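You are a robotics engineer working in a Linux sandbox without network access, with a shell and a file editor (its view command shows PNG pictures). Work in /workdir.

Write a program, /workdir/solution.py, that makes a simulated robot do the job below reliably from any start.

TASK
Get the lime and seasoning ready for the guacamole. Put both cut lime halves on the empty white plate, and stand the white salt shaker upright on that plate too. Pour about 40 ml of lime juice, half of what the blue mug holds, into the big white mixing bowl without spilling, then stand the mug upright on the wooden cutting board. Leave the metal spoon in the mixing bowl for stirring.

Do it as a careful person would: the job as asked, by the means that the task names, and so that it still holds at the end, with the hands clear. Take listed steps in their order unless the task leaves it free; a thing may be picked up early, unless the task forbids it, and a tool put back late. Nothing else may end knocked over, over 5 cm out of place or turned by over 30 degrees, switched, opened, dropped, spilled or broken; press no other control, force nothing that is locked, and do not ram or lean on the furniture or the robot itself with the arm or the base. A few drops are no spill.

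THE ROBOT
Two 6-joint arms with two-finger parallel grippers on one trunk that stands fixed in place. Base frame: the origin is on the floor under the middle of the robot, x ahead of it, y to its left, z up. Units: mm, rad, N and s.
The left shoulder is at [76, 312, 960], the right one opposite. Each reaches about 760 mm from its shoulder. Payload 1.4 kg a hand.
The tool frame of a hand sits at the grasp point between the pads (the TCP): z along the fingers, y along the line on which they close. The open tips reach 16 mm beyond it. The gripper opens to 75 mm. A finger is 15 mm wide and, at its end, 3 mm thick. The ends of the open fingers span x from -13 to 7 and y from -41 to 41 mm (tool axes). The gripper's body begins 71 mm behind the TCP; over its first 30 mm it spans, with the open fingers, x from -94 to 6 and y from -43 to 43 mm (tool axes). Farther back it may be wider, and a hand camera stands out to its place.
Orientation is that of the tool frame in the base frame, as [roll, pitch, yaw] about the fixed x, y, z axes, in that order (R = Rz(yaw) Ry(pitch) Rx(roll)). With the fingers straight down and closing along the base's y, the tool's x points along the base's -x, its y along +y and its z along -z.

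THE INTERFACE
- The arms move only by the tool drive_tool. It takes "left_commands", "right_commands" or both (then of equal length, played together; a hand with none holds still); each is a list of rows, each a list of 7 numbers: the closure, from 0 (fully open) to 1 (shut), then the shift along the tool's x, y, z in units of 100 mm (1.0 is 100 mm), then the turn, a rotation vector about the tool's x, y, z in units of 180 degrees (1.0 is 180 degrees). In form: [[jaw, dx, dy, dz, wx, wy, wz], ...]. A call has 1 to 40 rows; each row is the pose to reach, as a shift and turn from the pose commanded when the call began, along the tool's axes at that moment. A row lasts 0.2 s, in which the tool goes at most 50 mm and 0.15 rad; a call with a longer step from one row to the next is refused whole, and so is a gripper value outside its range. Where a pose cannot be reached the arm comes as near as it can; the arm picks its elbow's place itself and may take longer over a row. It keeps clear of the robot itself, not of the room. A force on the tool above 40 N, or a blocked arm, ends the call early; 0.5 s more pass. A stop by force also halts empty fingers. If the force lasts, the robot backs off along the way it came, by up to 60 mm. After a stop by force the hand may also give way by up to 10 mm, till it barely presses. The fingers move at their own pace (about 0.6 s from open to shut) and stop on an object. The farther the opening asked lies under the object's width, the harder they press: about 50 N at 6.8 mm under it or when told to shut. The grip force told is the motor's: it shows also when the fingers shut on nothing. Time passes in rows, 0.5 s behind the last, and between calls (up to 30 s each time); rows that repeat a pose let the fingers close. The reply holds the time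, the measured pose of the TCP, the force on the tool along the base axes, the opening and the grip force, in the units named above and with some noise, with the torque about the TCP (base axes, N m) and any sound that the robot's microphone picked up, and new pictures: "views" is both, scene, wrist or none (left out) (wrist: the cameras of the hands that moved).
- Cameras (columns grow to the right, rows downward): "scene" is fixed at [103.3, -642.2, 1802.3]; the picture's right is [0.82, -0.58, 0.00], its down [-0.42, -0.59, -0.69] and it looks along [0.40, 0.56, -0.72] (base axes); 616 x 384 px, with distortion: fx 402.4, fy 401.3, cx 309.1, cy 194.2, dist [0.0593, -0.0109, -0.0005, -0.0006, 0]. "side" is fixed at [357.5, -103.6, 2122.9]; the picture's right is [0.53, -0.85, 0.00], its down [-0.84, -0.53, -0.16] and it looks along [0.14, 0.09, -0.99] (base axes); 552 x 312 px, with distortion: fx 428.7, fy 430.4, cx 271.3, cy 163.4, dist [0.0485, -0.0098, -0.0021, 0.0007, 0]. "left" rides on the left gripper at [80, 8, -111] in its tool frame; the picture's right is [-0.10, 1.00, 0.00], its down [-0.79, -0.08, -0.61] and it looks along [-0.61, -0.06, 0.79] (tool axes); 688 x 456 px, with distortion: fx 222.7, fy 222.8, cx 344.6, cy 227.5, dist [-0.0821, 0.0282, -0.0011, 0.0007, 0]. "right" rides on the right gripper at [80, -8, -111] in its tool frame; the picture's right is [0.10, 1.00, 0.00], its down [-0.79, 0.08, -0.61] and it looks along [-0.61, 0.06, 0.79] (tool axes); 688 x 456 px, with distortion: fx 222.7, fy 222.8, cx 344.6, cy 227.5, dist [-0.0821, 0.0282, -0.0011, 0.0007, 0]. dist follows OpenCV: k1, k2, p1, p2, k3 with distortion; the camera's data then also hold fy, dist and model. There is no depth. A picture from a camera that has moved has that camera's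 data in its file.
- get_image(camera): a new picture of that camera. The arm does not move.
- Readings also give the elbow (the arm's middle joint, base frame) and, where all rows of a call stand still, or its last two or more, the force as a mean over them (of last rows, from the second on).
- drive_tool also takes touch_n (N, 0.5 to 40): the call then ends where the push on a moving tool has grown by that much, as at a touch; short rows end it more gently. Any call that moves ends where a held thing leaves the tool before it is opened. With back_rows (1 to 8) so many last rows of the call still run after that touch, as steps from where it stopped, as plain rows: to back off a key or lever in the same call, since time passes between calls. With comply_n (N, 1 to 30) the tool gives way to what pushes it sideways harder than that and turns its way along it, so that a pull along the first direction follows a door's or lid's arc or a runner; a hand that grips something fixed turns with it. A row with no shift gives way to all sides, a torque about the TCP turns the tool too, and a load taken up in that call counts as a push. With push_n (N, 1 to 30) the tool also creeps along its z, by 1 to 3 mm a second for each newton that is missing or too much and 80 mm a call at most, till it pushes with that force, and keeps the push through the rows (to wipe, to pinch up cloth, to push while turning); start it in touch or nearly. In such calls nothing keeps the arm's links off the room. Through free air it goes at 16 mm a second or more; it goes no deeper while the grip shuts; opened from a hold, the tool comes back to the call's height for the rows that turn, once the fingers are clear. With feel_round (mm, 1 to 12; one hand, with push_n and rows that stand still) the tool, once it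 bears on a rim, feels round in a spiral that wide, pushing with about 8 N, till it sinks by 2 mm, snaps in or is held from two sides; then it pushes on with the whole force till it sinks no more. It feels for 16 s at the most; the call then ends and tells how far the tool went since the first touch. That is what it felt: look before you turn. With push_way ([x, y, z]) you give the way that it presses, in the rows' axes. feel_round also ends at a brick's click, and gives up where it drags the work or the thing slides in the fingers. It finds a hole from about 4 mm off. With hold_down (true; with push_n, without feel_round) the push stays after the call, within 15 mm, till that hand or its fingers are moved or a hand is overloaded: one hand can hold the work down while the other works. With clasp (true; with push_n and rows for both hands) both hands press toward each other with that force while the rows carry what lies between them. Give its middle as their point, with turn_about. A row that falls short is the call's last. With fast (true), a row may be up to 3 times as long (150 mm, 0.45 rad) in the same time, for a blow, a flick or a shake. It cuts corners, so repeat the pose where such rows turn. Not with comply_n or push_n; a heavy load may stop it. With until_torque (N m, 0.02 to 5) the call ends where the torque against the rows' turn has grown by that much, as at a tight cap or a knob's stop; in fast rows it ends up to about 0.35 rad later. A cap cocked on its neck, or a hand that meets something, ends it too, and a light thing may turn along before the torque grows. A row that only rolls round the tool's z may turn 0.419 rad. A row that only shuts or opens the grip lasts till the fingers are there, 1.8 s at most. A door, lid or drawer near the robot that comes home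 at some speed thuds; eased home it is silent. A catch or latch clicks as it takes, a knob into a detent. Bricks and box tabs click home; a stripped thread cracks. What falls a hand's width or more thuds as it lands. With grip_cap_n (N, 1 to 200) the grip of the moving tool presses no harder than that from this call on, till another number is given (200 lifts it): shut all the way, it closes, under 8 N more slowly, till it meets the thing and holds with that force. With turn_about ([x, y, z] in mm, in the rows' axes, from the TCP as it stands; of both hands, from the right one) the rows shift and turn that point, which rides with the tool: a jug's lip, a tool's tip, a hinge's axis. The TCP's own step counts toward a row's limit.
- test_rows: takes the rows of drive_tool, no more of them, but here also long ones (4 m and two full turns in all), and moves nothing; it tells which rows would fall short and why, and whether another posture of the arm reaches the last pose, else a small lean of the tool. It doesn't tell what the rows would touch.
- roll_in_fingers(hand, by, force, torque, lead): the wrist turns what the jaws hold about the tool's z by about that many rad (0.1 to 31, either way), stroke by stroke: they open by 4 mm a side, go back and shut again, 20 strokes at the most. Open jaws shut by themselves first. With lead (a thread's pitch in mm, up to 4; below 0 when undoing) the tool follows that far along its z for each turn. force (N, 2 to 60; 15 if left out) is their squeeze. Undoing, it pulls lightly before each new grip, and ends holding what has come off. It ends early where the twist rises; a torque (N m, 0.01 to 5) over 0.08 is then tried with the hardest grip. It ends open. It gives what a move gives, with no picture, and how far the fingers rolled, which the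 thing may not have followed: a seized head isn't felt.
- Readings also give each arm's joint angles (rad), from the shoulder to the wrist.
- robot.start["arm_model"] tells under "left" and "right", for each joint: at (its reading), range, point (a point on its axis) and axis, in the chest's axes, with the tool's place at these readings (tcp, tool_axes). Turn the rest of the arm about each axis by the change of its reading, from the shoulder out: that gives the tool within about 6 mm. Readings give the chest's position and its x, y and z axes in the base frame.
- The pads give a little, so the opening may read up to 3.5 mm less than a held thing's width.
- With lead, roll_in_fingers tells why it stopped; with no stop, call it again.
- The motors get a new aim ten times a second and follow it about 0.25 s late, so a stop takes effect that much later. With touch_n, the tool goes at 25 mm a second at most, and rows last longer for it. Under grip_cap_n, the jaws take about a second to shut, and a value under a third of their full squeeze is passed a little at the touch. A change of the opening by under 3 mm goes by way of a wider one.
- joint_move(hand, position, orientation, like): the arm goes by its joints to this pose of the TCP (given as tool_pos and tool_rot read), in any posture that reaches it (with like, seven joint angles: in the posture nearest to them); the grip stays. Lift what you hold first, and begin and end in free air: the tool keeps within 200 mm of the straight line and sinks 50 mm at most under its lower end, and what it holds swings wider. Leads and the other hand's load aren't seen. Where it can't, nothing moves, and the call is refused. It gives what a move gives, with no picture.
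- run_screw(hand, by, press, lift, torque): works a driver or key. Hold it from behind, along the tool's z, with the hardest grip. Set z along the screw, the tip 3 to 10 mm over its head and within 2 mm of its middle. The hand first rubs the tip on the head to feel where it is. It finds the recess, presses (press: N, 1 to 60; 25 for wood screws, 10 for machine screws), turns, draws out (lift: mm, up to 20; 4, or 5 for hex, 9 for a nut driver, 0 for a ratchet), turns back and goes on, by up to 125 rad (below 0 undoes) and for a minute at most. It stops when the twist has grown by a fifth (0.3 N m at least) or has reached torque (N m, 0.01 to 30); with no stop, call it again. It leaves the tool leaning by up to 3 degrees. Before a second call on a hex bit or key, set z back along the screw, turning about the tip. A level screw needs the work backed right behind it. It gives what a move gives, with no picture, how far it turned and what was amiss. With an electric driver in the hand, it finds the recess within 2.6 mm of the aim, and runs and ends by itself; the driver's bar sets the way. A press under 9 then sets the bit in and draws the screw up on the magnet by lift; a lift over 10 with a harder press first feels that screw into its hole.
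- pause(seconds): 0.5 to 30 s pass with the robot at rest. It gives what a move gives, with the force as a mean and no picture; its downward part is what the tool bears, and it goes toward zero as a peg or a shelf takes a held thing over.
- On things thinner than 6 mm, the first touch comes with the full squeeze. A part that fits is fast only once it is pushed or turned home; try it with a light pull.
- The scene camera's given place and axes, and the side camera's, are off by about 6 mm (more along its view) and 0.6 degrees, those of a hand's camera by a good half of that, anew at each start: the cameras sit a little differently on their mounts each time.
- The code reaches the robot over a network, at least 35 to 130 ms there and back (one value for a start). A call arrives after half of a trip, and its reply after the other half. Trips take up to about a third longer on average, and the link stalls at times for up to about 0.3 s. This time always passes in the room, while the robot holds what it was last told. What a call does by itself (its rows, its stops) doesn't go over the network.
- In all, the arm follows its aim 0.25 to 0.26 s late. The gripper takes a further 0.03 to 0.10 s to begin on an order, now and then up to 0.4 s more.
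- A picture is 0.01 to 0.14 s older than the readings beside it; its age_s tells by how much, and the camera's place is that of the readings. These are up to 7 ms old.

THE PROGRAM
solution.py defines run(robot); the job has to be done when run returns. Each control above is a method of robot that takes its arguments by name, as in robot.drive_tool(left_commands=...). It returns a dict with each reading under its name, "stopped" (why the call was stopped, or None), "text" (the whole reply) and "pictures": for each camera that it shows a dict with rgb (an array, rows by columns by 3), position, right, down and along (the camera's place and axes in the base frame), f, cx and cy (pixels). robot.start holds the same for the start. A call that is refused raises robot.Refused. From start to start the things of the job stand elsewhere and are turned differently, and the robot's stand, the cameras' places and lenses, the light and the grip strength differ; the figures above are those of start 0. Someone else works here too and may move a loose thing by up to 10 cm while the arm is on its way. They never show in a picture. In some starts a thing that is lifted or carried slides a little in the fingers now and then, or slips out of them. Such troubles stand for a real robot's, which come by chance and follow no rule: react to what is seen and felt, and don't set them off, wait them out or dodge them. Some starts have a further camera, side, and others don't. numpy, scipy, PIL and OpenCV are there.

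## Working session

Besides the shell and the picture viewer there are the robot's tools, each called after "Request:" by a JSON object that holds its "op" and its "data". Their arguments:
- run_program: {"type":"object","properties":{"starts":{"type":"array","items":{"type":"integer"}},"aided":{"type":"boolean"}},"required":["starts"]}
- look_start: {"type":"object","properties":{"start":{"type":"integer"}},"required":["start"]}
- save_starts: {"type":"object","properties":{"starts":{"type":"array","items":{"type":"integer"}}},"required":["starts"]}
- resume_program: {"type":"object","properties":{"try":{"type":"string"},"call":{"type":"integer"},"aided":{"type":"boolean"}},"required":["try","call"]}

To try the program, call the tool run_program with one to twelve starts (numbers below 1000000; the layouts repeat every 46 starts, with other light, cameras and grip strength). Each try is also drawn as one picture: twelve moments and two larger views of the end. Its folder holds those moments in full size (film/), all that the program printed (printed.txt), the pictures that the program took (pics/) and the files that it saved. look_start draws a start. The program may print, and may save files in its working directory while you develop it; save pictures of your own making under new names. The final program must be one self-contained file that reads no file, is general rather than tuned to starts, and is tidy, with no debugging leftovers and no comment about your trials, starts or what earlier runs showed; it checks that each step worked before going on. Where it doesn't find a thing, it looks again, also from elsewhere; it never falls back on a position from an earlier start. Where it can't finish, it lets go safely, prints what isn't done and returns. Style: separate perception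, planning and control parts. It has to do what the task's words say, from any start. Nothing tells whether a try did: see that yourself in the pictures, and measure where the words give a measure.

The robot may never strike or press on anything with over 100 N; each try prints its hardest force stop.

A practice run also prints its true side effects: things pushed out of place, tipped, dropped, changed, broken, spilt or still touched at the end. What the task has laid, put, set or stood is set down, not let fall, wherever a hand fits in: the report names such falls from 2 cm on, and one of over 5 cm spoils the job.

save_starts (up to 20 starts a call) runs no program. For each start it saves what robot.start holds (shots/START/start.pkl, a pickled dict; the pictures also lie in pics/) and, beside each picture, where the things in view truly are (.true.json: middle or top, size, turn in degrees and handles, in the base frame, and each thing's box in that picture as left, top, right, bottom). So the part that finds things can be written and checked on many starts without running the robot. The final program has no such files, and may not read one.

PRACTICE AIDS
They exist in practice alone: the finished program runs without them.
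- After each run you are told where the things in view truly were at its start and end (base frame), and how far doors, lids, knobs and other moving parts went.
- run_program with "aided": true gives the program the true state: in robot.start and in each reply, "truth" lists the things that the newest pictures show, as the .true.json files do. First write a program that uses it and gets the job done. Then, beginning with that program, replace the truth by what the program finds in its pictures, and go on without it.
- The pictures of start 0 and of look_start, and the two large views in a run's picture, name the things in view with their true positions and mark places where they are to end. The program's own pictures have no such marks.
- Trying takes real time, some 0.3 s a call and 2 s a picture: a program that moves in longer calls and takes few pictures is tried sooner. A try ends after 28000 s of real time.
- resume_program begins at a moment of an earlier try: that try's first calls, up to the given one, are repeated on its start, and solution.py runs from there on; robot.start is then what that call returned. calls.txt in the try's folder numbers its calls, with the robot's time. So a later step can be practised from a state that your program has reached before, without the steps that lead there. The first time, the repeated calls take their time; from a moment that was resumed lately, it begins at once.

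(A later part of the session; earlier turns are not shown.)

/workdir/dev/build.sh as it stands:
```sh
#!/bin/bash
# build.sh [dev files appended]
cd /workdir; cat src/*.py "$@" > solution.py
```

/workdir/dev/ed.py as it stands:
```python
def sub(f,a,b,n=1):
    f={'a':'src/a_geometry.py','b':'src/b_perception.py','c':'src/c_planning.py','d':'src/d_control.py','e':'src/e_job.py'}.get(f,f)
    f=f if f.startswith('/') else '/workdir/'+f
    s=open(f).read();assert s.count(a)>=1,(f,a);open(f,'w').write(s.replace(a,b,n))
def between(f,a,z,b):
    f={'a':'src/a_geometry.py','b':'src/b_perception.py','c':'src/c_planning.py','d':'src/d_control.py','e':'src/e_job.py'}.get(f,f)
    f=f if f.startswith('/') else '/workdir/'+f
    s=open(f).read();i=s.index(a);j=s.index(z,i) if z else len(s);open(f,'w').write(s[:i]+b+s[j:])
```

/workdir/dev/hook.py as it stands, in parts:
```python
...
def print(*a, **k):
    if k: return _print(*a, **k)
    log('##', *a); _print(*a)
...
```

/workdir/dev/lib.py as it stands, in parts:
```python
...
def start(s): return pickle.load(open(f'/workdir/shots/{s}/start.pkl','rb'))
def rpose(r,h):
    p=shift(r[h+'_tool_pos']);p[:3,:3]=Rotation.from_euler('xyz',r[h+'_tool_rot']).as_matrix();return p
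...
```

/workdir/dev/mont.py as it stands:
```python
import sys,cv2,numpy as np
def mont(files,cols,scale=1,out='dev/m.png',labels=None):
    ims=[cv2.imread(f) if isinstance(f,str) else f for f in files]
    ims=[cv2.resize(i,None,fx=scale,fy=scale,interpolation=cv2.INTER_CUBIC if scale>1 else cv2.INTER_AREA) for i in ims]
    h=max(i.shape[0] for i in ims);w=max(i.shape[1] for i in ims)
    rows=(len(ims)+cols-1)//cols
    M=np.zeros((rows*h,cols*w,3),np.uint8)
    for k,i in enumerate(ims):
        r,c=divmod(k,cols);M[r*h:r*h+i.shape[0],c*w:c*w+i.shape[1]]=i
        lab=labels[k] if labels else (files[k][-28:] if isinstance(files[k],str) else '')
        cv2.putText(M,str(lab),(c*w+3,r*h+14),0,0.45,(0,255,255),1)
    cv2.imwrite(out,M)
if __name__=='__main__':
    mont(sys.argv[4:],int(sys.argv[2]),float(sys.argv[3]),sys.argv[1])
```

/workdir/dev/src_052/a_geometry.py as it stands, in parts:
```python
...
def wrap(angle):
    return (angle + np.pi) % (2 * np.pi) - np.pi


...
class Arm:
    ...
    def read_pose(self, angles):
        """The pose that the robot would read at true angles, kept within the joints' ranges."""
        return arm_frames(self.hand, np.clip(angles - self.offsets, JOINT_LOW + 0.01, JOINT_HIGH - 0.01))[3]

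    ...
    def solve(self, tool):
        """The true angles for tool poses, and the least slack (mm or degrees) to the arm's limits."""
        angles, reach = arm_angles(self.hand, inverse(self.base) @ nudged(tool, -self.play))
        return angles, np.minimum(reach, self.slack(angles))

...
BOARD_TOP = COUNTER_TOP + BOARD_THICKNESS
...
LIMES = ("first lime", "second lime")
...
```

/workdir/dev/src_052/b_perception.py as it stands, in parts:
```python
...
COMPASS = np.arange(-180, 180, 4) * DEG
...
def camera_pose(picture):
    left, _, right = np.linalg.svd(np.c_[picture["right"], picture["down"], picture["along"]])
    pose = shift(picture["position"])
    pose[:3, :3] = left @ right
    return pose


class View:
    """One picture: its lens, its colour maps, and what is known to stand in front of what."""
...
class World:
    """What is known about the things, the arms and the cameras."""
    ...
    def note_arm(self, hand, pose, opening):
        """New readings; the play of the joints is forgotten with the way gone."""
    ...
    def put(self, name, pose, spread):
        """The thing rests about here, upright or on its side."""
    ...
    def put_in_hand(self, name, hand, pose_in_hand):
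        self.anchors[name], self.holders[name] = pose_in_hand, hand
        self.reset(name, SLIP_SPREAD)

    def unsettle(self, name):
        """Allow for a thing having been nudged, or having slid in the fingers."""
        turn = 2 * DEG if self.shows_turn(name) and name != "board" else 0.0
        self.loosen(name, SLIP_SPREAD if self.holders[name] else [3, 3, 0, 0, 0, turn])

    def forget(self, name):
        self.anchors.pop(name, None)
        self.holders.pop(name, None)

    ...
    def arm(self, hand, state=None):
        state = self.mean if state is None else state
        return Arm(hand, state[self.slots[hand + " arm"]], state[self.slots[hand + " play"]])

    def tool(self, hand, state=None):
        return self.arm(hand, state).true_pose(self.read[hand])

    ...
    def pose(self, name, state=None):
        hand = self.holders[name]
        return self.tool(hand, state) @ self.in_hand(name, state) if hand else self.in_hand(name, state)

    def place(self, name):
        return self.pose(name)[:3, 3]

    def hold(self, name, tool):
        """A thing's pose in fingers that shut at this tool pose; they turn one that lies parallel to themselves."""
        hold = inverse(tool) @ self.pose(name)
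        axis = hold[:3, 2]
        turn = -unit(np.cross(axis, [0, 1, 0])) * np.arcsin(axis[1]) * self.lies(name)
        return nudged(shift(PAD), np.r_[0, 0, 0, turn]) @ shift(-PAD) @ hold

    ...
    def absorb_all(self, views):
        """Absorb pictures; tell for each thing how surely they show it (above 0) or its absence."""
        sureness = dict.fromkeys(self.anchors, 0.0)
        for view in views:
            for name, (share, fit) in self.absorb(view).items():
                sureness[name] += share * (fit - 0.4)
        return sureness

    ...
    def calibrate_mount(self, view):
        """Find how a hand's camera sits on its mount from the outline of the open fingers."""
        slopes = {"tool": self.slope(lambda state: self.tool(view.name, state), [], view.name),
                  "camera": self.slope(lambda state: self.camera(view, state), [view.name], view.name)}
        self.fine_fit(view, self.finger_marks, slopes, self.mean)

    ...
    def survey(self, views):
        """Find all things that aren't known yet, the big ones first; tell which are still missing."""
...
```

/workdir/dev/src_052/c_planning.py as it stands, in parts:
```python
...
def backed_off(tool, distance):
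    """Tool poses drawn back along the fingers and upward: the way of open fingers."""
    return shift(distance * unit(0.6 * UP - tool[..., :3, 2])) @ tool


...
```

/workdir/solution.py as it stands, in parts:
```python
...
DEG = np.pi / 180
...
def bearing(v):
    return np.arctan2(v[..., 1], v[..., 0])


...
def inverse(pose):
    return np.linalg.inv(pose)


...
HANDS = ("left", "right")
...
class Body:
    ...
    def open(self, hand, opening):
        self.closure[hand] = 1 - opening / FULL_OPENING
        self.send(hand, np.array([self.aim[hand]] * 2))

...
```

View /workdir/dev/m3.png

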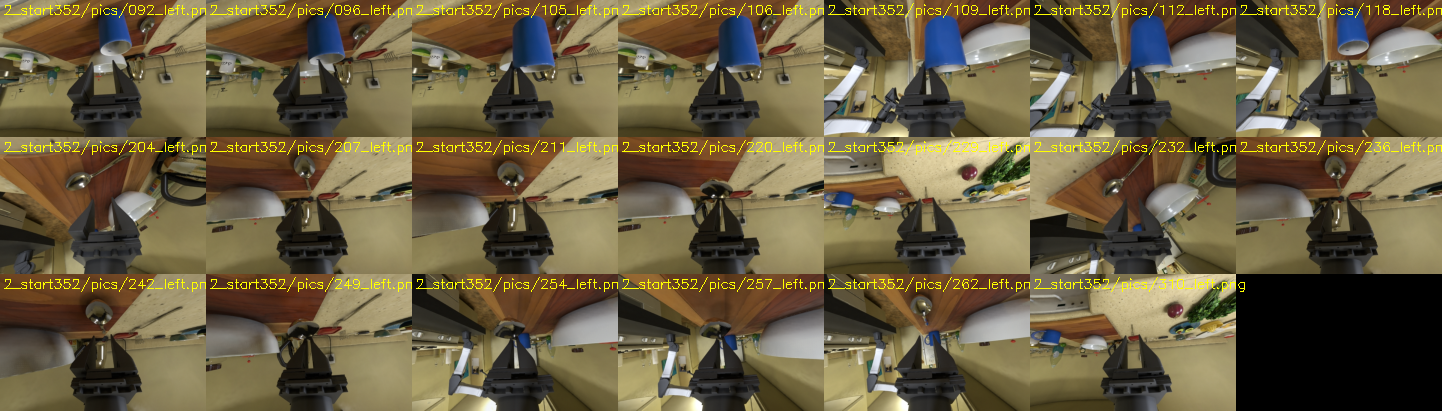

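```bash
cd /workdir; grep -h "grip_cap_n': 60" runs/0[2-5]*/log.txt | sed -E 's/.* w ([-0-9.]+) g ([0-9.]+).*/\1 \2/' | awk '$1<8' | sort -n | tr '\n' ';'; echo; grep -h "shut to" runs/*/printed.txt | sort | uniq -c; P=runs/052_start331/pics; python dev/mont.py dev/m3.png 3 0.6 $P/112_left.png $P/119_left.png $P/132_left.png $P/140_left.png $P/138_scene.png $P/147_scene.png
```

```text
6.0 57.3;6.1 49.7;6.3 50.0;6.4 58.1;6.5 58.1;6.6 58.9;6.6 60.3;6.7 50.0;6.7 51.2;6.7 56.3;6.7 59.9;6.8 50.0;6.8 60.5;6.9 49.6;6.9 50.3;6.9 51.9;7.0 57.9;7.0 58.0;7.0 58.7;7.1 51.4;7.4 50.0;7.5 60.1;7.7 52.2;
      1     raise Trouble(f"the fingers shut to {width:.0f} mm on the {name}")
      1 <run_path>.Trouble: the fingers shut to 0 mm on the spoon
      1 Trouble: the fingers shut to 0 mm on the mug
      8 Trouble: the fingers shut to 0 mm on the salt
      4 Trouble: the fingers shut to 0 mm on the spoon
```

View /workdir/dev/m3.png

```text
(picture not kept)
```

```bash
cd /workdir; cmp solution.py runs/052_start353/solution.py && echo "solution.py = last run"; sed -n '/    def absorb(self/,/    def blueness_of_foot/p' src/b_perception.py; grep -n "handle_votes\|def put(" src/*.py; sed -n '/    def put(self/,/^$/p' src/b_perception.py
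export OMP_NUM_THREADS=1 OPENBLAS_NUM_THREADS=1; cat > dev/h2.py <<'E'
exec(open('/workdir/dev/lib.py').read())
import os
def load(f):
    d=json.load(open(f[:-4]+'.json')); d['rgb']=cv2.imread(f)[...,::-1].copy(); return View(os.path.basename(f)[4:-4],d)
d='runs/052_start331'; files=[f for f in sorted(glob.glob(d+'/pics/*.png')) if not os.path.basename(f).startswith('000')]
w=World(); s0=start(0)
for h in HANDS: w.mounts[h]=inverse(rpose(s0,h))@camera_pose(s0['pictures'][h])
views=[load(f) for f in files[:4]]
for v in views[-2:]: w.note_arm(v.name,v.given@inverse(w.mounts[v.name]),75.)
w.scene_eye=views[0].given[:3,3]
for v in views[-2:]: w.calibrate_mount(v)
w.survey(views); print('survey: mug',w.place('mug'),'handle yaw',round(bearing(w.pose('mug')[:3,0])/DEG))
for f in files:
    n=os.path.basename(f)
    if 105<int(n[:3])<163 and n[4:-4] in HANDS:
        v=load(f); t=v.given@inverse(w.mounts[v.name]); print(n[:-4],t[:3,3],'heading',round(bearing(t[:3,2])/DEG),'pitch',round(np.arccos(-t[2,2])/DEG))
E
python dev/h2.py
```

```text
solution.py = last run
    def absorb(self, view):
        """Update all that is known by a picture that was taken with the arms where they are."""
        slopes = {name: self.slope(lambda state: self.pose(name, state), [name], self.holders[name])
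                  for name in self.anchors}
        slopes["camera"] = self.slope(lambda state: self.camera(view, state), [view.name], view.name)
        prior = self.mean
        self.prepare(view)
        marks = self.thing_marks(view, slopes)
        if marks:
            self.rough_fit(view, marks)
        fits = self.fine_fit(view, self.thing_marks, slopes, prior)
        if "mug" in fits and fits["mug"][1] > 0.4 and not self.holders["mug"]:
            self.vote_on_handle(view)
        if "salt" in fits and fits["salt"][1] > 0.4 and self.lies("salt"):
            self.vote_on_ends(view)
        return fits

    def absorb_all(self, views):
        """Absorb pictures; tell for each thing how surely they show it (above 0) or its absence."""
        sureness = dict.fromkeys(self.anchors, 0.0)
        for view in views:
            for name, (share, fit) in self.absorb(view).items():
                sureness[name] += share * (fit - 0.4)
        return sureness

    def vote_on_handle(self, view):
        """Turn the mug to where the pictures so far show its handle, or could be hiding it."""
        self.prepare(view, without=MUG_EAR)
        poses = shift(self.place("mug")) @ spin(2, COMPASS)
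        self.handle_votes = 0.9 * self.handle_votes + self.evidence("mug", [MUG_EAR], poses, [view], 2.5)
        turns = wrap(COMPASS - bearing(self.pose("mug")[:3, 0]))
        if self.handle_votes.max() > self.handle_votes[np.abs(turns) < 12 * DEG].max() + 0.08:
            self.anchors["mug"] = self.anchors["mug"] @ spin(2, turns[self.handle_votes.argmax()])
            self.loosen("mug", [0, 0, 0, 0, 0, 8 * DEG])
        self.prepare(view)

    def blueness_of_foot(self, view):
src/b_perception.py:176:        self.handle_votes, self.end_votes = np.zeros(len(COMPASS)), 0.0
src/b_perception.py:211:    def put(self, name, pose, spread):
src/b_perception.py:218:            self.handle_votes = 0.1 * np.cos(COMPASS - bearing(pose[:3, 0]))
src/b_perception.py:446:        self.handle_votes = 0.9 * self.handle_votes + self.evidence("mug", [MUG_EAR], poses, [view], 2.5)
src/b_perception.py:448:        if self.handle_votes.max() > self.handle_votes[np.abs(turns) < 12 * DEG].max() + 0.08:
src/b_perception.py:449:            self.anchors["mug"] = self.anchors["mug"] @ spin(2, turns[self.handle_votes.argmax()])
    def put(self, name, pose, spread):
        """The thing rests about here, upright or on its side."""
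        rest = ON_ITS_SIDE if tilt_of(pose) > 60 * DEG else np.eye(4)
        ground = pose @ inverse(rest)
        self.anchors[name], self.holders[name] = shift(ground[:3, 3]) @ spin(2, bearing(ground[:3, 0])) @ rest, None
        self.reset(name, [spread, spread, 0.3, 0, 0, min(spread, 8.0) * DEG * self.shows_turn(name)])
        if name == "mug":
            self.handle_votes = 0.1 * np.cos(COMPASS - bearing(pose[:3, 0]))
        if name == "salt":
            self.end_votes = 0.0

survey: mug [461.9  39.9 935.1] handle yaw -6
108_left [ 422.8   66.5 1084. ] heading 14 pitch 41
112_left [ 437.5   68.3 1048.2] heading 13 pitch 41
119_left [ 434.2   68.  1087.5] heading 13 pitch 41
120_left [ 434.2   67.9 1087.5] heading 13 pitch 41
123_left [ 488.4   62.  1085.3] heading -66 pitch 41
126_left [ 491.3   55.8 1045.6] heading -67 pitch 42
132_left [ 481.    77.7 1083.9] heading -65 pitch 43
137_left [ 414.1  114.7 1052.2] heading -56 pitch 52
140_left [ 428.    96.2 1017.3] heading -57 pitch 52
152_right [ 459.7  -52.5 1046.2] heading 87 pitch 55
155_right [ 462.4  -28.1 1013.5] heading 89 pitch 55
161_right [ 463.3  -29.  1053.5] heading 90 pitch 55
162_right [ 463.3  -29.1 1053.6] heading 90 pitch 55
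```

```bash
cd /workdir; export OMP_NUM_THREADS=1 OPENBLAS_NUM_THREADS=1; sed -n '/    def evidence(self/,/    def search/p' src/b_perception.py; sed -i '/^for f in files:/,$d' dev/h2.py; cat >> dev/h2.py <<'E'
for n in (*LIMES,'salt'): w.forget(n)
def see(name,opening):
    v=load(f'{d}/pics/{name}.png')
    if v.name in HANDS: w.note_arm(v.name,v.given@inverse(w.mounts[v.name]),opening)
    before=w.handle_votes.copy(); w.unsettle('mug'); s=w.absorb_all([v])['mug']
    e=w.handle_votes-0.9*before; at=lambda a:e[np.abs(wrap(COMPASS-a*DEG))<12*DEG].max()
    print(name,f'sure {s:.2f} yaw {bearing(w.pose("mug")[:3,0])/DEG:.0f}','(no vote)' if (before==w.handle_votes).all() else f'best {e.max():.2f} at {wrap(COMPASS[e.argmax()])/DEG:.0f}; at -7: {at(-7):.2f} at -88: {at(-88):.2f} at 123: {at(123):.2f}')
see('108_left',42);see('109_scene',42);see('112_left',42)
w.note_arm('left',w.arm('left').read_pose(w.arm('left').solve(backed_off(w.tool('left'),-25))[0]),7.)
w.put_in_hand('mug','left',w.hold('mug',w.tool('left')))
for n in ('119_left','120_left','121_scene','123_left','124_scene','126_left'): see(n,7)
p=w.pose('mug'); p[2,3]=BOARD_TOP; w.put('mug',p,4.)
for n in ('132_left','137_left','138_scene','140_left'): see(n,40)
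E
python dev/h2.py
```

```text
    def evidence(self, name, solids, poses, views, slack):
        """For each pose, the sum over the views of how well the outline fits, to within slack mm."""
        colour, total = shape_of(name).colour, np.zeros(len(poses))
        for view in views:
            eyes = carry(inverse(poses), [view.eye])[:, 0]
            merit, count = np.zeros(len(poses)), np.full(len(poses), 1e-9)
            groups = np.unique(np.rint(unit(eyes) * 5) @ [1, 11, 121], return_inverse=True)[1]
            for solid, group in itertools.product(solids, range(groups.max() + 1)):
                members = np.flatnonzero(groups == group)
                eye = eyes[members].mean(0)
                size = np.ptp(solid.corners, axis=0)
                points, normals = solid.outline(eye, np.linalg.norm(size) / np.linalg.norm(eye - solid.middle) / 14)
                if len(points) < 3:
                    continue
                points = carry(poses[members], points)
                pixels, steps = view.trace(points, normals @ np.swapaxes(poses[members, :3, :3], 1, 2))
                distance = np.linalg.norm(eyes[members] - solid.middle, axis=1)[:, None]
                distance += 2e4 * (name in ("board", "plate"))
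                seen = view.shows_edge(pixels, steps, distance, colour) & self.stands_out(view, colour, points)
                seen &= view.shows_edge(pixels, -steps, distance, colour)
                contrast = view.contrast(colour, pixels, steps, min(slack, size[1] / 4), slack + 1)
                merit[members] += np.sum(seen * (contrast - 0.08), 1) / 0.32
                count[members] += len(normals)
            total += merit / count
        return total

    def search(self, name, places, views, step, turns, rest=np.eye(4)):
survey: mug [461.9  39.9 935.1] handle yaw -6
108_left sure 0.32 yaw -6 best 0.11 at 44; at -7: 0.00 at -88: -0.14 at 123: -0.14
109_scene sure 0.25 yaw -6 best 0.48 at -4; at -7: 0.48 at -88: 0.00 at 123: 0.05
112_left sure 0.33 yaw -6 best 0.10 at 44; at -7: 0.00 at -88: -0.13 at 123: -0.10
119_left sure 0.35 yaw -7 (no vote)
120_left sure 0.34 yaw -7 (no vote)
121_scene sure 0.21 yaw -8 (no vote)
123_left sure 0.33 yaw -91 (no vote)
124_scene sure 0.06 yaw -91 (no vote)
126_left sure 0.34 yaw -91 (no vote)
132_left sure 0.42 yaw 124 best 0.27 at 124; at -7: -0.11 at -88: 0.00 at 123: 0.27
137_left sure 0.29 yaw 122 best 0.09 at 100; at -7: 0.02 at -88: 0.00 at 123: 0.00
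138_scene sure 0.00 yaw 122 (no vote)
140_left sure 0.25 yaw 124 best 0.15 at 100; at -7: -0.02 at -88: 0.00 at 123: 0.00
```

```bash
cd /workdir; export OMP_NUM_THREADS=1 OPENBLAS_NUM_THREADS=1; grep -n "\.put(" src/*.py | cut -c1-150; cd dev; python - <<'E'
from ed import *
sub('b','self.handle_votes = 0.1 * np.cos(COMPASS - bearing(pose[:3, 0]))','self.handle_votes = (0.25 if was_held else 0.1) * np.cos(COMPASS - bearing(pose[:3, 0]))')
sub('b','''        ground = pose @ inverse(rest)
''','''        ground, was_held = pose @ inverse(rest), self.holders[name]
''')
E
cd ..; dev/build.sh; python -c "import solution"; diff solution.py dev/solution_052.py; awk 'length>120' solution.py; python dev/h2.py | tail -4; python dev/mock.py "[9]" | cut -c1-330
```

```text
src/b_perception.py:467:            self.put("salt", self.pose("salt") @ inverse(ON_ITS_SIDE) @ spin(2, np.pi) @ ON_ITS_SIDE, 5.0)
src/b_perception.py:555:            self.put(name, pose, 25.0 if len(views) == 1 else 10.0)
src/e_job.py:209:        self.world.put(name, pose, 4.0)
574c574
<         ground, was_held = pose @ inverse(rest), self.holders[name]
---
>         ground = pose @ inverse(rest)
578c578
<             self.handle_votes = (0.25 if was_held else 0.1) * np.cos(COMPASS - bearing(pose[:3, 0]))
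---
>             self.handle_votes = 0.1 * np.cos(COMPASS - bearing(pose[:3, 0]))
Traceback (most recent call last):
  File "/workdir/dev/h2.py", line 12, in <module>
    w.survey(views); print('survey: mug',w.place('mug'),'handle yaw',round(bearing(w.pose('mug')[:3,0])/DEG))
    ~~~~~~~~^^^^^^^
  File "/workdir/src/b_perception.py", line 612, in survey
    self.look_for(name, [view])
    ~~~~~~~~~~~~~^^^^^^^^^^^^^^
  File "/workdir/src/b_perception.py", line 555, in look_for
    self.put(name, pose, 25.0 if len(views) == 1 else 10.0)
    ~~~~~~~~^^^^^^^^^^^^^^^^^^^^^^^^^^^^^^^^^^^^^^^^^^^^^^^
  File "/workdir/src/b_perception.py", line 214, in put
    ground, was_held = pose @ inverse(rest), self.holders[name]
                                             ~~~~~~~~~~~~^^^^^^
KeyError: 'board'
Traceback (most recent call last):
  File "/workdir/dev/mock.py", line 42, in <module>
    j=MJ(n);w=j.world;t0=time.process_time()
  File "/workdir/dev/mock.py", line 27, in __init__
    for k,p in truth(n).items():s.world.put(k,p,1.)
                                ~~~~~~~~~~~^^^^^^^^
  File "/workdir/src/b_perception.py", line 214, in put
    ground, was_held = pose @ inverse(rest), self.holders[name]
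                                             ~~~~~~~~~~~~^^^^^^
KeyError: 'board'
```

```bash
cd /workdir; export OMP_NUM_THREADS=1 OPENBLAS_NUM_THREADS=1; sed -i 's/inverse(rest), self.holders\[name\]$/inverse(rest), self.holders.get(name)/' src/b_perception.py; dev/build.sh; python -c "import solution"; diff solution.py dev/solution_052.py; awk 'length>120' solution.py; python dev/h2.py | tail -4; python dev/mock.py "[9]" | cut -c1-330; cp solution.py dev/solution_053.py
```

```text
574c574
<         ground, was_held = pose @ inverse(rest), self.holders.get(name)
---
>         ground = pose @ inverse(rest)
578c578
<             self.handle_votes = (0.25 if was_held else 0.1) * np.cos(COMPASS - bearing(pose[:3, 0]))
---
>             self.handle_votes = 0.1 * np.cos(COMPASS - bearing(pose[:3, 0]))
132_left sure 0.42 yaw -92 best 0.27 at 124; at -7: -0.11 at -88: 0.00 at 123: 0.27
137_left sure 0.30 yaw -91 best 0.08 at 140; at -7: 0.01 at -88: 0.00 at 123: 0.00
138_scene sure 0.00 yaw -91 (no vote)
140_left sure 0.28 yaw -92 best 0.15 at 100; at -7: -0.02 at -88: 0.00 at 123: 0.00
9 9s fir 0.5 r p41 h3 > r p41 h-10 | sec 1.3 r p46 h-2 > r p46 h26 | sal 0.5 r p65 h8 > r p65 h1 | mug* 1.3 l p40 h46 > l p40 h-38 | mug 1.1 r p55 h54 POUR sw14 slack15 cam34 > r p55 h2 | spo 0.7 l p44 h18 > l p58 h-113 s50 roll-100
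```

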